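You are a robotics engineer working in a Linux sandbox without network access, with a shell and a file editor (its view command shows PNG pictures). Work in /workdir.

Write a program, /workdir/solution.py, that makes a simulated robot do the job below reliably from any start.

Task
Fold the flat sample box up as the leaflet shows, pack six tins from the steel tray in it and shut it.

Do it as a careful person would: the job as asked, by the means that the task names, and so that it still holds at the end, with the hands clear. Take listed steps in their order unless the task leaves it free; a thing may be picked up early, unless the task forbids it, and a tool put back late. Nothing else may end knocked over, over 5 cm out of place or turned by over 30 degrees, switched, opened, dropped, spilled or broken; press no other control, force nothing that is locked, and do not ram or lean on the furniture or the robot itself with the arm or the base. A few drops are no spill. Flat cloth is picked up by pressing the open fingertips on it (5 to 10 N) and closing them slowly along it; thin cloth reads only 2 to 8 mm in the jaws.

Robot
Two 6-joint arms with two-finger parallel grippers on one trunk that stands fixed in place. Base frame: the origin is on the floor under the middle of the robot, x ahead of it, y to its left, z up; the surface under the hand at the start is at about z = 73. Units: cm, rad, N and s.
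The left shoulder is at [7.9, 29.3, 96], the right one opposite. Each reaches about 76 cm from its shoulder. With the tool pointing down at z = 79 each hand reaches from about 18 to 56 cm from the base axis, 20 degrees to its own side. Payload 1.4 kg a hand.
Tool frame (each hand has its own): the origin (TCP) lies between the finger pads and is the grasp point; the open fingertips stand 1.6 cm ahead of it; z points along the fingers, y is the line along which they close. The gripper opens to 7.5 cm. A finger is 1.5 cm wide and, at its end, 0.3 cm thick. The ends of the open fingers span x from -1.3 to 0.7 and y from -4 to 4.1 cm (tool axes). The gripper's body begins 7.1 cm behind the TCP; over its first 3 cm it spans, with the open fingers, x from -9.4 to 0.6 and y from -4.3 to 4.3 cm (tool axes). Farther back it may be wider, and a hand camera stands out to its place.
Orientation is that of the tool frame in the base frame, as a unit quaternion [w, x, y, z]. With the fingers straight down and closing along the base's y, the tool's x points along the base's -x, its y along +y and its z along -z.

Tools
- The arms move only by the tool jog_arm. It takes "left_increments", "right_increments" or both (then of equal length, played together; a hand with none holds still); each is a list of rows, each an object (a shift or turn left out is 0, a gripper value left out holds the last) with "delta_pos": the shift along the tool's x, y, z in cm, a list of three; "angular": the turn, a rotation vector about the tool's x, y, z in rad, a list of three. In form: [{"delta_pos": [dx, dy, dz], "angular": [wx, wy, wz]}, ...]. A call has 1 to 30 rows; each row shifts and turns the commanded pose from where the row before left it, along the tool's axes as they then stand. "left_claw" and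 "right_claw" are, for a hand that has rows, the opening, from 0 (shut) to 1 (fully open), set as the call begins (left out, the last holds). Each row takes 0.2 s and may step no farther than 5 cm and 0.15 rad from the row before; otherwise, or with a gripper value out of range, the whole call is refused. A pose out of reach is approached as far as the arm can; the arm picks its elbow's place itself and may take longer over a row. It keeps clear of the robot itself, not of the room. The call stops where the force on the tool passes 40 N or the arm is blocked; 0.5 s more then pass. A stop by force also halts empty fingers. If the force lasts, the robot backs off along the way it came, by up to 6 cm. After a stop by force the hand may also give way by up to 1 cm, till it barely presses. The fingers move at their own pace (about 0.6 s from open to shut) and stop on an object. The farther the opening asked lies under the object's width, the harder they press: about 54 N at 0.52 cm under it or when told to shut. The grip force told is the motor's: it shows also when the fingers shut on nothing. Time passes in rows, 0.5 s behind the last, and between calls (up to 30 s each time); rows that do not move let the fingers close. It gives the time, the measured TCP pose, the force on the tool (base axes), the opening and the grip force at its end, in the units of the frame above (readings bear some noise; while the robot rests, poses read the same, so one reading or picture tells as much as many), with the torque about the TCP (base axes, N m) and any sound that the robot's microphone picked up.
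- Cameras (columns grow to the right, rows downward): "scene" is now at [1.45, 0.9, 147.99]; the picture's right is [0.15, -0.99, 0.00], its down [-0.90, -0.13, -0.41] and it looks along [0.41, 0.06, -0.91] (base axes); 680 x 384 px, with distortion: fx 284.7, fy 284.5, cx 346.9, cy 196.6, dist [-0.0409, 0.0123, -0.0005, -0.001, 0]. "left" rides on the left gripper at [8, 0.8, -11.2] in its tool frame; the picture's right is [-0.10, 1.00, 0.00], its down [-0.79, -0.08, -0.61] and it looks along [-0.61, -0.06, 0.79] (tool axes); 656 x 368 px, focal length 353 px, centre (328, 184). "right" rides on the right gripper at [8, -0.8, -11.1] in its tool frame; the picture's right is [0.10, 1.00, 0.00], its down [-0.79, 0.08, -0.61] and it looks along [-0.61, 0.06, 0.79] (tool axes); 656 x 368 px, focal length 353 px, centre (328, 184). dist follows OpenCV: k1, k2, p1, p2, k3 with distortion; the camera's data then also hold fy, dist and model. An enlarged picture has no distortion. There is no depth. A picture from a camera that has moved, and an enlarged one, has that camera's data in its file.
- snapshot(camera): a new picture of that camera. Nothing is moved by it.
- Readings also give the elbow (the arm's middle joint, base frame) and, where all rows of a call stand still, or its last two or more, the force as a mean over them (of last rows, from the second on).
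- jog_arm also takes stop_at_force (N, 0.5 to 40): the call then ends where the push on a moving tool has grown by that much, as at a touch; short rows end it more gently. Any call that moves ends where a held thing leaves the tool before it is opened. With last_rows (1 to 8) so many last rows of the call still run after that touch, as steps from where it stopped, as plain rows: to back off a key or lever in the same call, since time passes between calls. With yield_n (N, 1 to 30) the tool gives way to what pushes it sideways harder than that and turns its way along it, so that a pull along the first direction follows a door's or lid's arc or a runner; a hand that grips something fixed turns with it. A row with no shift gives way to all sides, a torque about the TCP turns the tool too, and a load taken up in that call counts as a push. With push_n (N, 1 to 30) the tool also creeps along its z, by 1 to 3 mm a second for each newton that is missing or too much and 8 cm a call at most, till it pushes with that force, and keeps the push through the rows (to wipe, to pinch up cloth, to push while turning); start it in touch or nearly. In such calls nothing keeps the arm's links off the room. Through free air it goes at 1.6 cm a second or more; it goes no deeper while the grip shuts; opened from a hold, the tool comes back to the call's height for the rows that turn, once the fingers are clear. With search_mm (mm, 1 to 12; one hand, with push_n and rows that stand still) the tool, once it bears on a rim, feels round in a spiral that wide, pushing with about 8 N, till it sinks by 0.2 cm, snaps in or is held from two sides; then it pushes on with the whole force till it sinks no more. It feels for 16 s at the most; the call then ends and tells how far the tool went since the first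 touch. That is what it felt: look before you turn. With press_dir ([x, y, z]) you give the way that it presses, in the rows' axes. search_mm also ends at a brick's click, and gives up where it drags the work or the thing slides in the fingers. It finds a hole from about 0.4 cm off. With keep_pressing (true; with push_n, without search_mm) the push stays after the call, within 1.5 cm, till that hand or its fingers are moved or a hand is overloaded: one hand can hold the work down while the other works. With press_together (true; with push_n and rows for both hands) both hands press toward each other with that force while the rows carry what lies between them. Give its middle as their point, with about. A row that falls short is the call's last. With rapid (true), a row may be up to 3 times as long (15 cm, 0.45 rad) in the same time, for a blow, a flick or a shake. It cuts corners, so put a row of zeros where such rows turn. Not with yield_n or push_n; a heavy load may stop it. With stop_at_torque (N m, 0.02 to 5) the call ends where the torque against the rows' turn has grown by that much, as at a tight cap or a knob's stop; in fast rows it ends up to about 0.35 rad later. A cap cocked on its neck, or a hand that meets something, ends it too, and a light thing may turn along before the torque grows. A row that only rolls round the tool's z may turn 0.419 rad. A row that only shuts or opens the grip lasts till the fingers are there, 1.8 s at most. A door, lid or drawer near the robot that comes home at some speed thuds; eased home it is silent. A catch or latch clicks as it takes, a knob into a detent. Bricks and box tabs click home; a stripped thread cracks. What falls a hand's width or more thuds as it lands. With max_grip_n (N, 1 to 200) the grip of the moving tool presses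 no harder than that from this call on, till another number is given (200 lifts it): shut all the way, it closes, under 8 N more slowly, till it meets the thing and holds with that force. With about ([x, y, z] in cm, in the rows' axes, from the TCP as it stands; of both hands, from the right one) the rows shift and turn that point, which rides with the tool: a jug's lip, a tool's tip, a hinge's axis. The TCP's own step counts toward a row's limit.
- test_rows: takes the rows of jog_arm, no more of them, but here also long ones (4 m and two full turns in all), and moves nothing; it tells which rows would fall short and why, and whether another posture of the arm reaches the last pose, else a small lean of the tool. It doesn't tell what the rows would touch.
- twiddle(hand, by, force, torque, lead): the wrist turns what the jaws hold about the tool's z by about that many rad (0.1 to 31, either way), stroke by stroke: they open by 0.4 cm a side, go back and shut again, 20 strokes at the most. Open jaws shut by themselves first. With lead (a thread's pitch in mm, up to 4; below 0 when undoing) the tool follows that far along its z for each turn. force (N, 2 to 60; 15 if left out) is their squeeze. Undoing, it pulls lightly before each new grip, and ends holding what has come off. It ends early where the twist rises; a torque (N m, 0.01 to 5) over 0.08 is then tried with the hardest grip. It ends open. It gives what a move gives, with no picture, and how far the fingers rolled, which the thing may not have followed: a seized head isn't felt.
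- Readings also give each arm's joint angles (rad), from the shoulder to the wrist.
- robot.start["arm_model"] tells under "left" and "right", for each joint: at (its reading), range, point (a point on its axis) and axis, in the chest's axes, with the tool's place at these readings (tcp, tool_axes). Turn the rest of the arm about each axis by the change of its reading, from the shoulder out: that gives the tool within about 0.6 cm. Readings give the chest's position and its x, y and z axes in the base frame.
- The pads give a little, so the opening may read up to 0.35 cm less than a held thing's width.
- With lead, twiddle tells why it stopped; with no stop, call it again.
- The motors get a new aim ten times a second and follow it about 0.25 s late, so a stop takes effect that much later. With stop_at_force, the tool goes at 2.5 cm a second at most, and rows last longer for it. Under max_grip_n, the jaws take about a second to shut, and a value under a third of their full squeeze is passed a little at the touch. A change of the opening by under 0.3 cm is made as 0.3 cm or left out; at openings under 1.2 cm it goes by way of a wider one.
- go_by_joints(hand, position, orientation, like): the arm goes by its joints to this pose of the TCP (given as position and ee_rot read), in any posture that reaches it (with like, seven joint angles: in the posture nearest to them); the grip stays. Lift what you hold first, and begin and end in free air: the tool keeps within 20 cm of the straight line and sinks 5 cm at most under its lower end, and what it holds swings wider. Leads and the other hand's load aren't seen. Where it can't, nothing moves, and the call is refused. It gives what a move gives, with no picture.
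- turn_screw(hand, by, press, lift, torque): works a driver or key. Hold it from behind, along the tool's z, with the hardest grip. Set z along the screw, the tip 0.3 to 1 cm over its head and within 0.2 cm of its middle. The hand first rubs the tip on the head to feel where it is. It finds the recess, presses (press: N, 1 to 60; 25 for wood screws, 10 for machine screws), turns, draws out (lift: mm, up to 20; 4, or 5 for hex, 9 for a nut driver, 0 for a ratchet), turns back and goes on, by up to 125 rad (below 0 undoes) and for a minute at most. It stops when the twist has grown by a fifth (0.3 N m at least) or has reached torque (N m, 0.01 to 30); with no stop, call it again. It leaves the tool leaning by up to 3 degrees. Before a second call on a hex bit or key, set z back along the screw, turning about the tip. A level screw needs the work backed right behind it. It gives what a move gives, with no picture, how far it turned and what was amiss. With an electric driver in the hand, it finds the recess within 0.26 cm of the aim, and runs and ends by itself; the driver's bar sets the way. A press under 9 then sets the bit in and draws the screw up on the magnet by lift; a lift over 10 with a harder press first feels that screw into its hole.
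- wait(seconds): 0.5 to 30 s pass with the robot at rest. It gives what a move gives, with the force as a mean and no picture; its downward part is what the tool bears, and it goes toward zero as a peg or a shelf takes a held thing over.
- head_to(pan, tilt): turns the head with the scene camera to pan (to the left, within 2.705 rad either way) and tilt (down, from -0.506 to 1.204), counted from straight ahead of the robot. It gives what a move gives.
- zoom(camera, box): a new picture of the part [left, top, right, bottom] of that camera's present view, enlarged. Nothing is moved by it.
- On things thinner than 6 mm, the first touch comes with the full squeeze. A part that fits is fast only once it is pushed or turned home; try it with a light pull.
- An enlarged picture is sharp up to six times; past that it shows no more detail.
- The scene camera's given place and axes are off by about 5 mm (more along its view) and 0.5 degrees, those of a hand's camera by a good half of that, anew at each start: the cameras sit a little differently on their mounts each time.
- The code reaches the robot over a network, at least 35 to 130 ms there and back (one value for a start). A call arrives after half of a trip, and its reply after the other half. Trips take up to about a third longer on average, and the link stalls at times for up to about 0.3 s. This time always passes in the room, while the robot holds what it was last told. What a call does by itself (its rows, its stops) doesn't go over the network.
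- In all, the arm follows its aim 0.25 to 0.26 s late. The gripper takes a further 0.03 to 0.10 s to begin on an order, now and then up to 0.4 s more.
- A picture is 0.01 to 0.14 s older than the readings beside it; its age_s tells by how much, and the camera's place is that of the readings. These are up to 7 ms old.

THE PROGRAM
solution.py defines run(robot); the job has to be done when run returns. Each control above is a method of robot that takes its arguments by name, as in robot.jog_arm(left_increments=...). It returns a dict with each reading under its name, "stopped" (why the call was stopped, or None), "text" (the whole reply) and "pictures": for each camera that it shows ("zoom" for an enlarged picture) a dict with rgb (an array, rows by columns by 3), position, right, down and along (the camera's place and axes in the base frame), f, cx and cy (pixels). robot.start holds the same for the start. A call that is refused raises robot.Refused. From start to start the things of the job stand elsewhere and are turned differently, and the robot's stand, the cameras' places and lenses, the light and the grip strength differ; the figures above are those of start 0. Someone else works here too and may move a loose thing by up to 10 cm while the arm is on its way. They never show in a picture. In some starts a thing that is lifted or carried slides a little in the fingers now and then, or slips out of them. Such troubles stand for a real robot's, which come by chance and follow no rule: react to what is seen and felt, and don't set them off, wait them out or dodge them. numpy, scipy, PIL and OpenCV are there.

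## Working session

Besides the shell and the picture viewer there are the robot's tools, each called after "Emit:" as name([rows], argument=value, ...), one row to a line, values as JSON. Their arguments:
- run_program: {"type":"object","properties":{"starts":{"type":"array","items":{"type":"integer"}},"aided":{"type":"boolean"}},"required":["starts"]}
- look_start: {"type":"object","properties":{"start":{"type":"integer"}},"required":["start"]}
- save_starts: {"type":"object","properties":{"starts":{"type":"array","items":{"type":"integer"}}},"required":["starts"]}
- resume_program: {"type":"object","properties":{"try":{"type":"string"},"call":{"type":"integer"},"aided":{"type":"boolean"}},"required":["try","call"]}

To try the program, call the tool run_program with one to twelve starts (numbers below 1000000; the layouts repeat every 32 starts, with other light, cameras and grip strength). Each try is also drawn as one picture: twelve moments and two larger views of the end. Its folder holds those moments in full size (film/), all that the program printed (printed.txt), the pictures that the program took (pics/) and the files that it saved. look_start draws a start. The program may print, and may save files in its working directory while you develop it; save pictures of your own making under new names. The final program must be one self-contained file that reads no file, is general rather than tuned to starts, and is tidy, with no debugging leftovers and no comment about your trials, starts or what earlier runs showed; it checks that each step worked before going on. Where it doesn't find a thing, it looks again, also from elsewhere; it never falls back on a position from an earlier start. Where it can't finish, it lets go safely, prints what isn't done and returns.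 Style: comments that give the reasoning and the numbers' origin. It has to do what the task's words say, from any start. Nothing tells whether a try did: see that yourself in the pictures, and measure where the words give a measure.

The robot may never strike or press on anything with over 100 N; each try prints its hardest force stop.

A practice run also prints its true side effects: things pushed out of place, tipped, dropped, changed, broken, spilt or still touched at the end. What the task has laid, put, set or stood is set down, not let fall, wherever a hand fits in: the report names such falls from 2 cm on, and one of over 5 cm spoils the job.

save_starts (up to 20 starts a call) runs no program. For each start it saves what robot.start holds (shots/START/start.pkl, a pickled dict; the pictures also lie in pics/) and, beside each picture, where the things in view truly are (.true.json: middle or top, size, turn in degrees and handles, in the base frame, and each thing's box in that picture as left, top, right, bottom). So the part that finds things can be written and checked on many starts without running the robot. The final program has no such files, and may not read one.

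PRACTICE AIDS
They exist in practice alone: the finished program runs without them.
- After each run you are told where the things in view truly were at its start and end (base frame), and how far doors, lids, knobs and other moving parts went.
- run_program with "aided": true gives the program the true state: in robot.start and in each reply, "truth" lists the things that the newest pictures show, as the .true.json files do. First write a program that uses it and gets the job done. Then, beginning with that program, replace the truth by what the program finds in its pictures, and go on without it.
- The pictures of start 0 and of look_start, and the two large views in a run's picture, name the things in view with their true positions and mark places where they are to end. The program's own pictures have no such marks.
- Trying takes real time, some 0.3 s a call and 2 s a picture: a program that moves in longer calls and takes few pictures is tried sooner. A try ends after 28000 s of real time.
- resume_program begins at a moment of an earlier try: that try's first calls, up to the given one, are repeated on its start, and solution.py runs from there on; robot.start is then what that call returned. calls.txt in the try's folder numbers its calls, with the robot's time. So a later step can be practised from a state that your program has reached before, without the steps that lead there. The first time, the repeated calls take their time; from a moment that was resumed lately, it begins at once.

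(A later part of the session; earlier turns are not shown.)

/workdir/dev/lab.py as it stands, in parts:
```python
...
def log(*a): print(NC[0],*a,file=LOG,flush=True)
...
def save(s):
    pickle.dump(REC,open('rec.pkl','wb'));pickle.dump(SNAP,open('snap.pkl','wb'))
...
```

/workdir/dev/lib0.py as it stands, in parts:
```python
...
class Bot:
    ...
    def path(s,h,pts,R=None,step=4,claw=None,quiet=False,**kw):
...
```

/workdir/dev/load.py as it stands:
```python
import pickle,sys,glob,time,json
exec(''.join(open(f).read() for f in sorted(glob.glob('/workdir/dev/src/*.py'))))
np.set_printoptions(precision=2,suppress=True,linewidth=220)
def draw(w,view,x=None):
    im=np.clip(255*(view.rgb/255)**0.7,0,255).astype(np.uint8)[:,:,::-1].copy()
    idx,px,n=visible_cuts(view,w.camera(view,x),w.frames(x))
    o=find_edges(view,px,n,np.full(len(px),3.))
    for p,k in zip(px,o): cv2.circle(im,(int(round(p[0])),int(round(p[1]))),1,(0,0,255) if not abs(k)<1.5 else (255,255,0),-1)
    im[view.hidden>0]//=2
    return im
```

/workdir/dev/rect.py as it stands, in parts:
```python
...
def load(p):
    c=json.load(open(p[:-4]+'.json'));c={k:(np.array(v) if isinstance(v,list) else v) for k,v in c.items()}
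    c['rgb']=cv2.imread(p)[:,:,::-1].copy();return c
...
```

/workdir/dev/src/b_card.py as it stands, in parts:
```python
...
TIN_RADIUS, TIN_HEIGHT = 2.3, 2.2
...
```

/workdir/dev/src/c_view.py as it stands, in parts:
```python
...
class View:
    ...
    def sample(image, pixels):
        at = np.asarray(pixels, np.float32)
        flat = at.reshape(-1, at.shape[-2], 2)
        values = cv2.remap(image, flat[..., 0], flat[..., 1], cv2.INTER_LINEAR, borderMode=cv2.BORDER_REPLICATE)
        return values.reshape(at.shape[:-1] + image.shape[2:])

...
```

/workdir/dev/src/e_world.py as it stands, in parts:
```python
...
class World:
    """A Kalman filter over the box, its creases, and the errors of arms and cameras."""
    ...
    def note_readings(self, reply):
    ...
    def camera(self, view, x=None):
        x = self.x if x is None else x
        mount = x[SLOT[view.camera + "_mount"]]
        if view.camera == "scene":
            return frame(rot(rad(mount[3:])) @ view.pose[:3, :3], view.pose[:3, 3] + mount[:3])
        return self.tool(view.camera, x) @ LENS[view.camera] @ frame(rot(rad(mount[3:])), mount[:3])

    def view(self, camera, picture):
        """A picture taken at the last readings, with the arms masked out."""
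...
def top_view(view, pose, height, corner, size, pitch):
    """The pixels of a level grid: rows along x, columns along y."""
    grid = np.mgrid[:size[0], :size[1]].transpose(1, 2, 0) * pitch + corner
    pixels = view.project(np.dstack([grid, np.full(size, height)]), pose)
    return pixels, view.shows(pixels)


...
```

View /tmp/m.png

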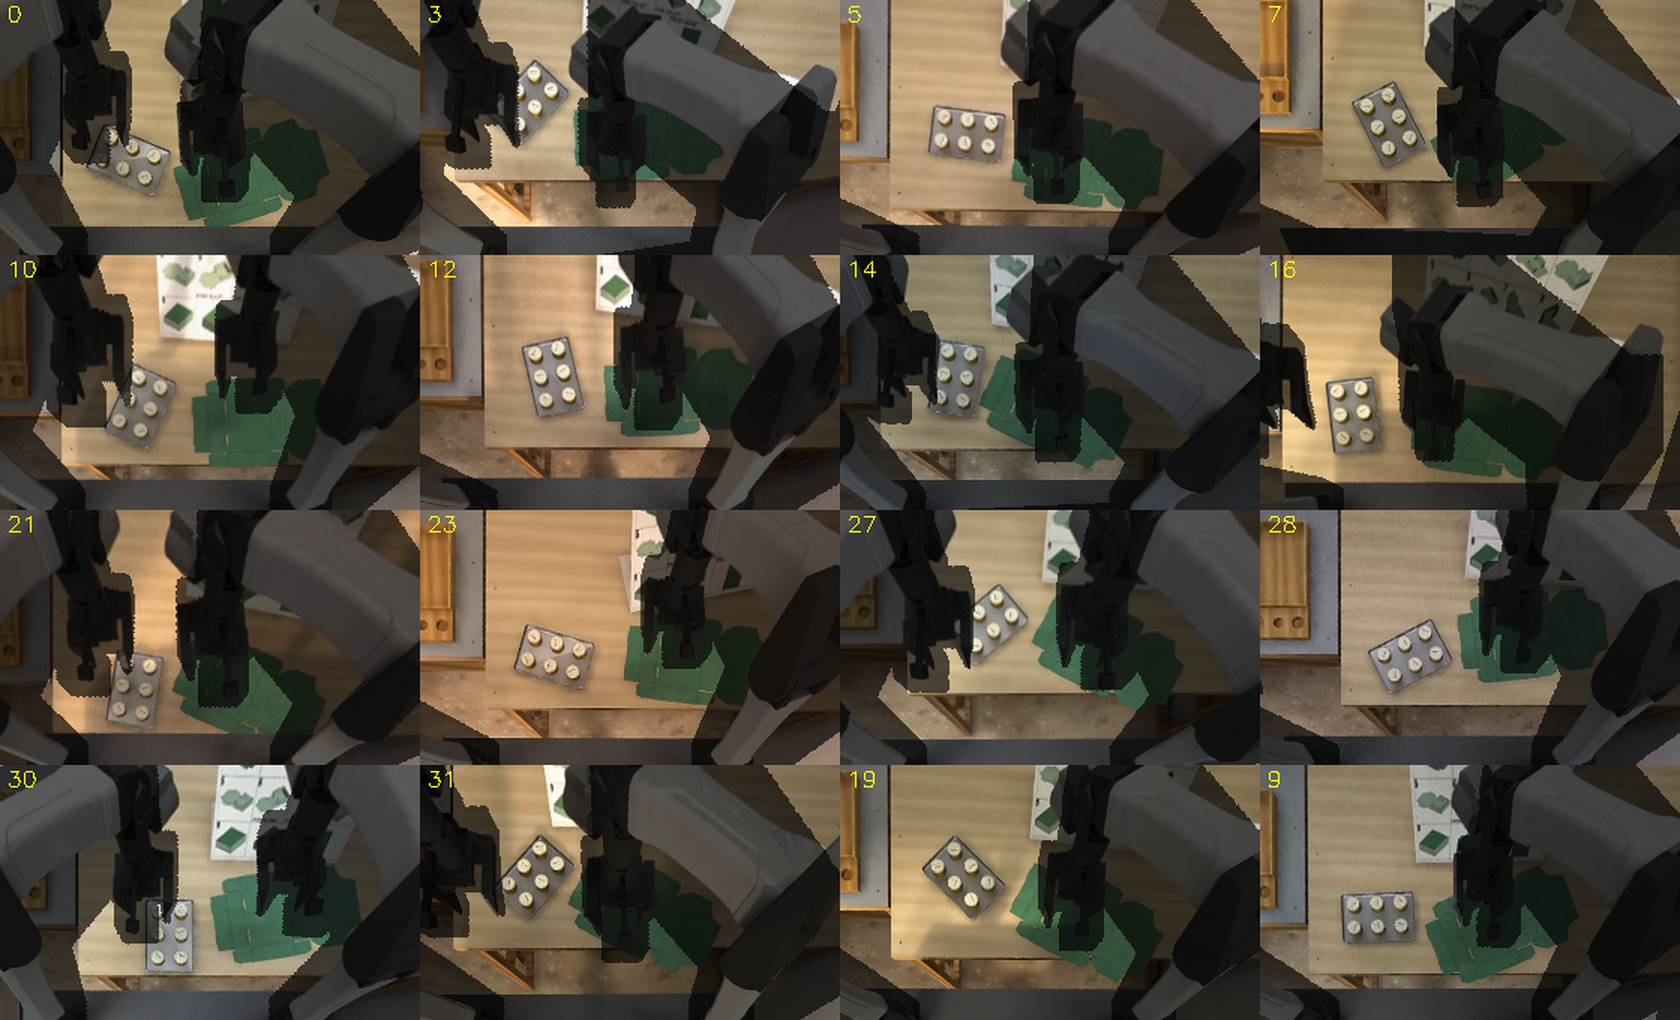

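```bash
cd /workdir; cat > dev/src/e_yfind.py <<'EOF'


# ---------------------------------------------------------------- the other things
TRAY_FLOOR = 0.4  # the tray's floor over the table


def find_tins(view, pose, height, corner, size, pitch):
    """The middles of the tins whose lids lie at this height, best first, each with its score (0 to 1).

    A lid's cream label is 2.05 cm in radius. In blue it is brighter than
    its gold rim, the tray, the table and the card, and that all the way round.
    """
    pixels, shown = top_view(view, pose, height, corner, np.round(np.divide(size, pitch)).astype(int), pitch)
    blue = np.log(cv2.GaussianBlur(view.sample(view.rgb[..., 2], pixels), (0, 0), 0.6) + 10)

    def at(image, radius, way):
        move = np.column_stack([np.eye(2), -radius * way[::-1] / pitch])
        return cv2.warpAffine(image, move, image.shape[::-1])

    falls = []
    for angle in np.linspace(0, 2 * np.pi, 24, endpoint=False):
        way = np.array([np.cos(angle), np.sin(angle)])
        inside = np.minimum(at(blue, 1.45, way), at(blue, 1.75, way) + 0.1)
        fall = inside - np.minimum(at(blue, 2.2, way), at(blue, 2.2 + 2 * pitch, way))
        seen = np.minimum(*(at(shown.astype(np.float32), radius, way) for radius in (1.5, 2.5))) > 0.5
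        falls.append(np.where(seen, np.clip(fall / 0.25, -1, 1), 0.2))
    score = cv2.GaussianBlur(np.mean(falls, 0), (0, 0), 0.2 / pitch)
    found = []
    while score.max() > 0.5:
        cell = np.array(np.unravel_index(score.argmax(), score.shape))
        cells = np.argwhere(score > 0.9 * score.max())
        middle = cells[np.linalg.norm(cells - cell, axis=1) < 1 / pitch].mean(0)
        found.append((np.r_[corner + middle * pitch, height - TIN_HEIGHT / 2], score.max()))
        cv2.circle(score, cell[::-1].tolist(), int(4 / pitch), 0, -1)
    return found
EOF
cat > dev/tins.py <<'EOF'
import sys;sys.path.insert(0,'dev')
from load import *
for cam,pitch in (('scene',0.2),('left',0.1)):
  print(cam)
  for n in range(32):
    st=pickle.load(open(f'shots/{n}/start.pkl','rb'));w=World();w.note_readings(st)
    v=w.view(cam,st['pictures'][cam]);t=time.time()
    f=find_tins(v,w.camera(v),75.6,np.array([18.,-25]),(55,75),pitch)
    tr=json.load(open(f'shots/{n}/pics/000_scene.true.json'));tr=tr if isinstance(tr,list) else tr['things']
    T=np.array([t['centre'] for t in tr if t['name']=='tin'])
    e=[(p-T[np.linalg.norm(T-p,axis=1).argmin()])[:2] for p,s in f];good=[np.linalg.norm(x)<3 for x in e]
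    m=np.mean([x for x,g in zip(e,good) if g],0) if any(good) else 0
    print(n,' '.join('%.2f'%s+('' if g else '!') for (p,s),g in zip(f,good)),'|',m,'%.2f'%max([np.linalg.norm(x-m) for x,g in zip(e,good) if g]+[0]),'%.1fs'%(time.time()-t))
EOF
python3 dev/tins.py
```

```text
scene
0 0.98 0.98 0.78 0.76 0.59! 0.56! 0.56 0.51! | [-0.01  0.54] 0.16 0.1s
1 0.99 0.99 0.99 0.98 0.83! 0.81 0.74 0.71! 0.65! 0.64! 0.63! 0.63! 0.62! 0.61! 0.58! 0.58! 0.55! 0.53! 0.52! 0.50! | [1.4  0.98] 0.08 0.1s
2 1.00 1.00 0.99 0.99 0.99 0.99 0.88! 0.69! 0.67! 0.57! 0.56! 0.51! 0.50! | [-0.16 -1.  ] 0.16 0.1s
3 1.00 1.00 0.99 0.79! 0.59 0.58! 0.56 0.55! 0.54! 0.52! 0.52! | [0.48 0.07] 0.21 0.1s
4 0.99 0.95 0.93 0.89 0.73! 0.73! 0.69 0.64! 0.63! 0.60! 0.56! 0.55! 0.54! 0.54! | [-0.09 -0.03] 0.27 0.1s
5 1.00 0.99 0.99 0.98 0.97 0.97 0.69! 0.64! 0.62! 0.57! 0.52! 0.51! | [ 0.75 -0.18] 0.15 0.0s
6 0.99 0.99 0.98 0.96 0.90 0.85! 0.81 0.77! 0.64! 0.62! 0.53! 0.52! 0.51! | [-0.13 -0.25] 0.14 0.0s
7 0.99 0.99 0.99 0.99 0.99 0.98 0.62! 0.54! 0.53! 0.53! 0.50! | [0.35 0.53] 0.18 0.0s
8 0.99 0.99 0.99 0.94 0.71! 0.68! 0.63 0.62! 0.59! 0.56! 0.54! 0.53! 0.51! 0.50! 0.50! | [ 0.27 -0.23] 0.17 0.1s
9 0.99 0.98 0.98 0.97 0.95 0.95 0.77! 0.67! 0.66! 0.66! 0.65! 0.65! 0.64! 0.64! 0.59! 0.58! 0.57! 0.57! 0.56! 0.56! 0.54! | [0.75 0.68] 0.08 0.1s
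10 0.99 0.99 0.97 0.97 0.85 0.74! 0.70! 0.65! 0.64! 0.61! 0.60! 0.57! 0.57! 0.54! 0.52! | [0.72 0.84] 0.18 0.1s
11 0.98 0.98 0.97 0.97 0.97 0.96 0.75! 0.74! 0.66! 0.60! 0.57! 0.56! 0.56! | [0.52 0.18] 0.18 0.1s
12 0.99 0.99 0.99 0.99 0.97 0.96 0.69! 0.64! 0.63! 0.59! 0.55! 0.55! 0.54! 0.54! 0.53! 0.53! 0.52! 0.52! 0.52! 0.52! 0.51! | [1.34 0.23] 0.13 0.1s
13 0.92 0.83 0.75 0.75! 0.73 0.71 0.67 0.65! 0.63! 0.60! 0.57! 0.55! 0.54! 0.54! 0.53! 0.53! 0.50! 0.50! | [-0.48  0.14] 0.20 0.1s
14 0.99 0.99 0.99 0.96 0.95 0.87! 0.75! 0.70 0.65! 0.64! 0.59! 0.57! 0.56! 0.55! 0.52! 0.51! | [ 0.31 -1.35] 0.17 0.1s
15 0.99 0.99 0.99 0.99 0.98 0.77! 0.71! 0.66 0.63! 0.54! 0.53! 0.52! | [0.08 0.48] 0.20 0.1s
16 0.99 0.99 0.98 0.98 0.98 0.97 0.66! 0.58! | [-0.32 -0.66] 0.13 0.1s
17 0.99 0.99 0.98 0.98 0.70! 0.69 0.68 0.60! 0.55! 0.55! 0.50! | [0.6  0.79] 0.14 0.1s
18 0.99 0.99 0.99 0.98 0.98 0.74 0.73! 0.59! 0.59! 0.52! 0.51! | [-0.42  0.51] 0.19 0.1s
19 1.00 0.99 0.99 0.99 0.99 0.99 0.85! 0.71! 0.62! 0.59! 0.56! 0.55! 0.54! 0.54! 0.53! 0.50! | [ 1.22 -0.29] 0.16 0.1s
20 0.99 0.99 0.98 0.86 0.82! 0.76! 0.65! 0.63! 0.56! 0.54! 0.53! | [0.26 0.89] 0.20 0.0s
21 0.99 0.98 0.93 0.92 0.90 0.69! 0.60! 0.52! | [ 0.95 -0.72] 0.10 0.0s
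22 1.00 0.99 0.99 0.95 0.89! 0.78 0.75! 0.68 0.61! 0.61! 0.55! 0.54! 0.53! 0.52! 0.51! | [-0.35  0.85] 0.25 0.1s
23 0.98 0.98 0.93 0.92 0.92 0.88 0.71! 0.71! 0.62! 0.59! 0.55! 0.54! 0.53! 0.52! 0.51! | [-0.83  0.02] 0.11 0.1s
24 1.00 1.00 1.00 0.96 0.90 0.86! 0.58! 0.57 0.52! | [0.33 0.07] 0.14 0.1s
25 1.00 1.00 0.99 0.99 0.98 0.98 0.87! 0.69! 0.63! 0.54! 0.52! 0.51! 0.51! | [-0.64 -1.27] 0.11 0.1s
26 0.98 0.98 0.97 0.97 0.96 0.61! 0.55! 0.51! | [0.5  0.14] 0.06 0.0s
27 0.99 0.99 0.98 0.79! 0.76 0.76! 0.68 0.62! 0.59! 0.54! 0.51! 0.51! | [-1.02 -0.57] 0.16 0.1s
28 0.99 0.98 0.98 0.97 0.97 0.91 0.74! 0.70! 0.69! 0.65! 0.61! 0.61! 0.59! 0.56! 0.56! 0.55! 0.55! 0.54! 0.52! 0.51! 0.51! | [ 0.25 -0.17] 0.10 0.1s
29 0.99 0.99 0.99 0.98 0.98 0.98 0.79! 0.64! 0.59! 0.57! 0.56! 0.55! 0.54! 0.52! 0.50! | [1.15 0.75] 0.27 0.1s
30 0.94 0.85 0.84 0.76! 0.74 0.72! 0.68! 0.62! 0.61! 0.61! 0.55! 0.55! 0.54! 0.53! | [0.12 0.67] 0.10 0.0s
31 1.00 1.00 0.99 0.99 0.99 0.84 0.80! 0.67! 0.61! 0.60! 0.54! 0.54! 0.50! | [-0.65  0.59] 0.13 0.1s
left
0 0.87 0.83 0.82 0.79 0.71 0.67 | [ 0.14 -0.55] 0.17 0.2s
1 0.93 0.92 0.92 0.91 0.88 0.80 0.64! 0.63! 0.53! | [-1.54  0.83] 0.45 0.2s
2 0.95 0.95 0.94 0.81 0.74 0.51! | [-0.42  1.22] 0.45 0.2s
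3 0.95 0.95 0.95 0.94 0.94 0.55 0.53! | [ 0.28 -0.16] 0.50 0.2s
4 0.90 0.89 0.85 0.70! 0.70 0.65! 0.56 0.51! | [-1.3   1.06] 0.47 0.2s
5 0.92! 0.56! 0.52 | [-0.98  2.34] 0.00 0.2s
6 0.94 0.94 0.93 0.92 0.92 0.91 0.72! 0.53! 0.50! | [-1.4 -0.9] 0.67 0.2s
7 0.97! 0.95! 0.93! 0.84! 0.72! 0.50! | 0 0.00 0.2s
8 0.88 0.87 0.82! 0.72! 0.65! 0.58! | [ 2.12 -1.52] 0.25 0.2s
9 0.93 0.80! 0.75 0.63! 0.62 | [-0.32 -1.52] 0.04 0.2s
10 0.90 0.90 0.90 0.89 0.87 0.64! 0.58 0.51! | [ 1.64 -1.72] 0.61 0.2s
11 0.90 0.89 0.83 0.74 0.69 0.55! | [1.97 0.77] 0.28 0.2s
12 0.86! 0.85! 0.80! 0.77 0.62! 0.59! 0.53 | [2.33 0.89] 0.46 0.2s
13 0.94 0.93 0.92 0.69! 0.65! 0.59 0.51! 0.50! | [-0.64 -0.52] 0.39 0.2s
14 0.91 0.91 0.89 0.84 0.79 0.78 0.65! 0.59! 0.51! | [ 1.38 -0.17] 0.77 0.2s
15 0.92 0.92 0.92 0.89 0.70 0.66! | [0.95 0.26] 0.22 0.2s
16 0.94! 0.94 0.92! 0.91 0.88 0.85 0.59! 0.58! 0.53! | [-2.13 -0.83] 0.26 0.2s
17 0.89 0.89 0.85 0.84 0.62 0.59! 0.51 | [ 1.49 -1.1 ] 0.57 0.2s
18 0.90 0.89 0.88 0.74! 0.73 0.63! 0.62! | [ 1.82 -0.47] 1.00 0.2s
19 0.95 0.94 0.62! 0.54! 0.52! | [-0.27  0.04] 0.10 0.2s
20 0.91 0.86 0.79! 0.77 0.75 0.70! 0.67 0.58! 0.51! | [-0.36 -0.39] 0.75 0.2s
21 0.90 0.85 0.83 0.71 0.51! | [ 0.53 -0.58] 0.36 0.2s
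22 0.91 0.91 0.91 0.90 0.88 0.83! 0.63 | [ 0.99 -1.45] 4.21 0.2s
23 0.84 0.76! 0.65! 0.62 0.59! 0.58! 0.56 | [ 2.22 -1.48] 0.28 0.2s
24 0.92 0.91 0.86 0.72 0.70 0.57 | [-0.07 -0.71] 0.15 0.2s
25 0.50 | [-1.92  0.52] 0.00 0.2s
26 0.92! 0.91! 0.88! 0.86! 0.78! 0.53! 0.52! 0.52! | 0 0.00 0.2s
27 0.88 0.87 0.86! 0.85! 0.83! 0.54! | [ 2.49 -0.9 ] 0.20 0.2s
28 0.95 0.95 0.94 0.91 0.79 0.65! | [1.98 1.07] 0.61 0.2s
29 0.95 0.94 0.90 0.69 0.66! 0.54 0.54! 0.52! 0.51! 0.51! | [-1.44 -0.39] 0.60 0.2s
30 0.77 0.72 0.69 0.59 | [-0.61  0.88] 0.20 0.2s
31 0.95 0.95 0.95 0.94 0.94 0.90 0.56! | [0.15 1.25] 0.50 0.2s
```

```bash
cd /workdir; cat > /tmp/fp.py <<'EOF'
import sys;sys.path.insert(0,'dev')
from load import *
from PIL import Image
out=[];tru=[]
for cam,pitch in (('scene',0.2),('left',0.1)):
  for n in range(32):
    st=pickle.load(open(f'shots/{n}/start.pkl','rb'));w=World();w.note_readings(st)
    v=w.view(cam,st['pictures'][cam])
    f=find_tins(v,w.camera(v),75.6,np.array([18.,-25]),(55,75),pitch)
    tr=json.load(open(f'shots/{n}/pics/000_scene.true.json'));tr=tr if isinstance(tr,list) else tr['things']
    T=np.array([t['centre'] for t in tr if t['name']=='tin'])
    for k,(p,s) in enumerate(f):
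        bad=np.linalg.norm(T-p,axis=1).min()>(3 if cam=='scene' else 5)
        if (bad and s>0.74) or (k==0 and n%2==0 and not bad):
            px,shown=top_view(v,w.camera(v),75.6,p[:2]-5,(100,100),0.1);im=v.sample(v.rgb,px);im[~shown]*=0.6
            im=np.ascontiguousarray(im[::-1,::-1].clip(0,255).astype(np.uint8));cv2.putText(im,'%d %.2f'%(n,s),(2,10),0,0.35,(255,0,0));(out if bad else tru).append(im)
out=out[:48]+tru[:32]
out+=[out[0]*0]*(-len(out)%16)
Image.fromarray(np.vstack([np.hstack(out[i:i+16]) for i in range(0,len(out),16)])).save('/tmp/m.png')
EOF
python3 /tmp/fp.py
```

```text
(no output)
```

View /tmp/m.png

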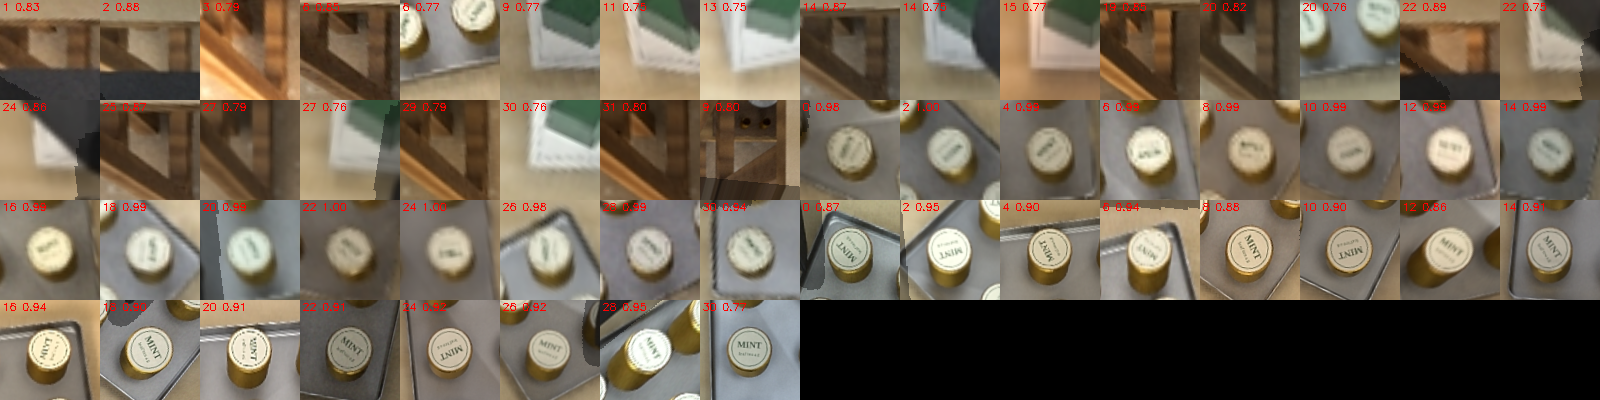

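```bash
cd /workdir; python3 - <<'EOF'
p='dev/src/e_yfind.py';s=open(p).read()
a=s.index('    falls = []');b=s.index('    found = []')
s=s[:a]+'''    plain = cv2.morphologyEx(blue, cv2.MORPH_CLOSE, np.ones((int(0.3 / pitch) * 2 + 1,) * 2))  # without the print
    falls = []
    for angle in np.linspace(0, 2 * np.pi, 24, endpoint=False):
        way = np.array([np.cos(angle), np.sin(angle)])
        inside = np.minimum(at(plain, 1.0, way), at(plain, 1.7, way))
        fall = inside - np.minimum(at(blue, 2.2, way), at(blue, 2.2 + 2 * pitch, way))
        seen = np.minimum(*(at(shown.astype(np.float32), radius, way) for radius in (1.5, 2.5))) > 0.5
        falls.append(np.where(seen, np.clip(fall / 0.25, -1, 1), 0.4))
    score = cv2.GaussianBlur(np.sort(falls, 0)[:12].mean(0), (0, 0), 0.15 / pitch)
'''+s[b:]
open(p,'w').write(s)
p='dev/tins.py';s=open(p).read()
s=s.replace("np.array([18.,-25]),(55,75)","np.array([E[n],-25.]),(50,75)").replace("for cam,pitch","E={k:e for e,ks in {20:(0,11,16,21,24),25:(1,2,5,8,9,10,15,17,22,30),30:(6,12,13,14,18,19,23,25,26,28),35:(3,4,7,20,27,29,31)}.items() for k in ks}\nfor cam,pitch").replace('norm(x)<3','norm(x)<(3 if cam=="scene" else 5)')
open(p,'w').write(s)
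EOF
python3 dev/tins.py | cut -c1-90 | paste - - | column -t -s$'\t'
```

```text
bash: column: command not found
```

```bash
cd /workdir; python3 dev/tins.py | sed 's/0\././g;s/ \.[0-9]s$//'| cut -c1-70 | paste - - 
```

```text
scene	0 .98 .97 .59 | [-.    .62] .09
1 1.00 1.00 .98 .96 .74 .61 | [1.34 .92] .06	2 1.00 1.00 1.00 1.00 1.00 .99 | [-.2  -1.01] .18
3 1.00 1.00 .98 | [.51 .12] .12	4 .99 .82 .81 .63 .50 | [-.11 -.06] .25
5 1.00 .99 .99 .97 .92 .89 | [ .72 -.19] .22	6 1.00 .99 .98 .92 .87 .70 | [-.14 -.27] .18
7 1.00 1.00 1.00 1.00 .98 .97 | [.34 .52] .12	8 1.00 .99 .99 .91 | [ .29 -.21] .16
9 .99 .99 .99 .92 .90 .84 .54! | [.72 .64] .14	10 1.00 .96 .93 .93 .74 | [.68 .81] .17
11 .99 .95 .94 .92 .91 .91 | [.48 .16] .19	12 1.00 .99 .98 .96 .90 .84 | [1.33 .24] .19
13 .76 | [-.28  .27] .00	14 .98 .98 .97 .90 .86 .65! .54 | [ .29 -1.36] .12
15 1.00 1.00 .99 .98 .91 .53! .51 | [.09 .47] .23	16 1.00 .99 .96 .94 .93 .86 | [-.34 -.67] .17
17 .99 .99 .97 .94 .53 .52 | [.59 .77] .15	18 .98 .98 .96 .94 .93 .54 | [-.47  .51] .19
19 1.00 1.00 1.00 1.00 .99 .99 | [ 1.19 -.26] .15	20 .99 .96 .95 .78 .51! | [.24 .88] .11
21 .98 .94 .79 .67 .63 | [ .92 -.74] .09	22 1.00 1.00 .97 .91 .67 .52 .51! | [-.37  .84] .26
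23 .99 .96 .80 .76 .75 .60 | [-.87  .02] .13	24 1.00 1.00 1.00 .89 .86 .64! | [.31 .1 ] .08
25 1.00 1.00 1.00 .97 .95 .95 .54! | [-.68 -1.31] .10	26 .96 .96 .88 .87 .83 | [.48 .15] .13
27 .99 .98 .97 .63 .53 .52! | [-1.07 -.58] .20	28 .99 .98 .95 .93 .89 .73 .51! | [ .19 -.2 ] .13
29 1.00 .99 .98 .97 .96 .94 .77! | [1.13 .76] .23	30 .87 .54 .53! | [.   .65] .05
31 1.00 1.00 1.00 1.00 1.00 .73 | [-.63  .61] .11	left
0 .93 .91 .91 .84 .70 .64 | [ .12 -.55] .16	1 .97 .97 .97 .97 .93 .86 | [-1.56  .83] .44
2 .98 .98 .98 .81 .65 | [-.42  1.22] .45	3 .97 .97 .96 .95 .95 | [ .4  -.13] .40
4 .97 .97 .90 .61 | [-1.36  .94] .44	5 .95 | [ 2.36 -2.96] .00
6 .97 .97 .96 .96 .94 .93 | [-1.42 -.9 ] .69	7 .99 .97! .95 .80 | [-4.15  1.17] .68
8 .93 .93 .79 .59 .53 | [ 2.86 -1.84] 1.40	9 .95 .66 | [-.34 -1.57] .01
10 .95 .95 .93 .92 .88 | [ 1.61 -1.67] .73	11 .92 .91 .72 .70 .59 | [1.95 .77] .29
12 .81 .77 .70 | [ .91 -3.88] .49	13 .97 .94 .94 | [-.57 -.59] .27
14 .96 .93 .91 .84 .76 .74 | [ 1.41 -.16] .79	15 .96 .95 .94 .93 .60 | [1.   .25] .24
16 .99 .99 .98 .98 .97 .95 | [-2.43 -.82] .57	17 .95 .92 .87 .83 | [ 1.43 -1.05] .54
18 .95 .94 .92 .71 .69 | [ 2.11 -.62] 1.22	19 .98 .97 | [-.28  .02] .13
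20 .97 .94 .74 .71 .57 .55 | [-.72 -1.02] 3.67	21 .96 .93 .92 .74 | [ .54 -.56] .39
22 .96 .96 .94 .93 .91 .84 | [ 1.61 -2.21] .71	23 .87 .69 | [ 2.59 -1.99] .56
24 .98 .96 .89 .66 .65 | [-.07 -.7 ] .15	25  | 0 .00
26 .97 .92 .91 .91 .73 | [-1.84  .07] 4.17	27 .86 .83 .81 .77 .72 | [ 2.98 -1.09] .68
28 .98 .98 .96 .94 .74 | [1.98 1.04] .62	29 .99 .98 .88 .57 | [-1.48 -.43] .59
30 .86 .70 .61 .57 | [-.65  .9 ] .22	31 .98 .98 .97 .97 .96 .90 | [.18 1.25] .56
```

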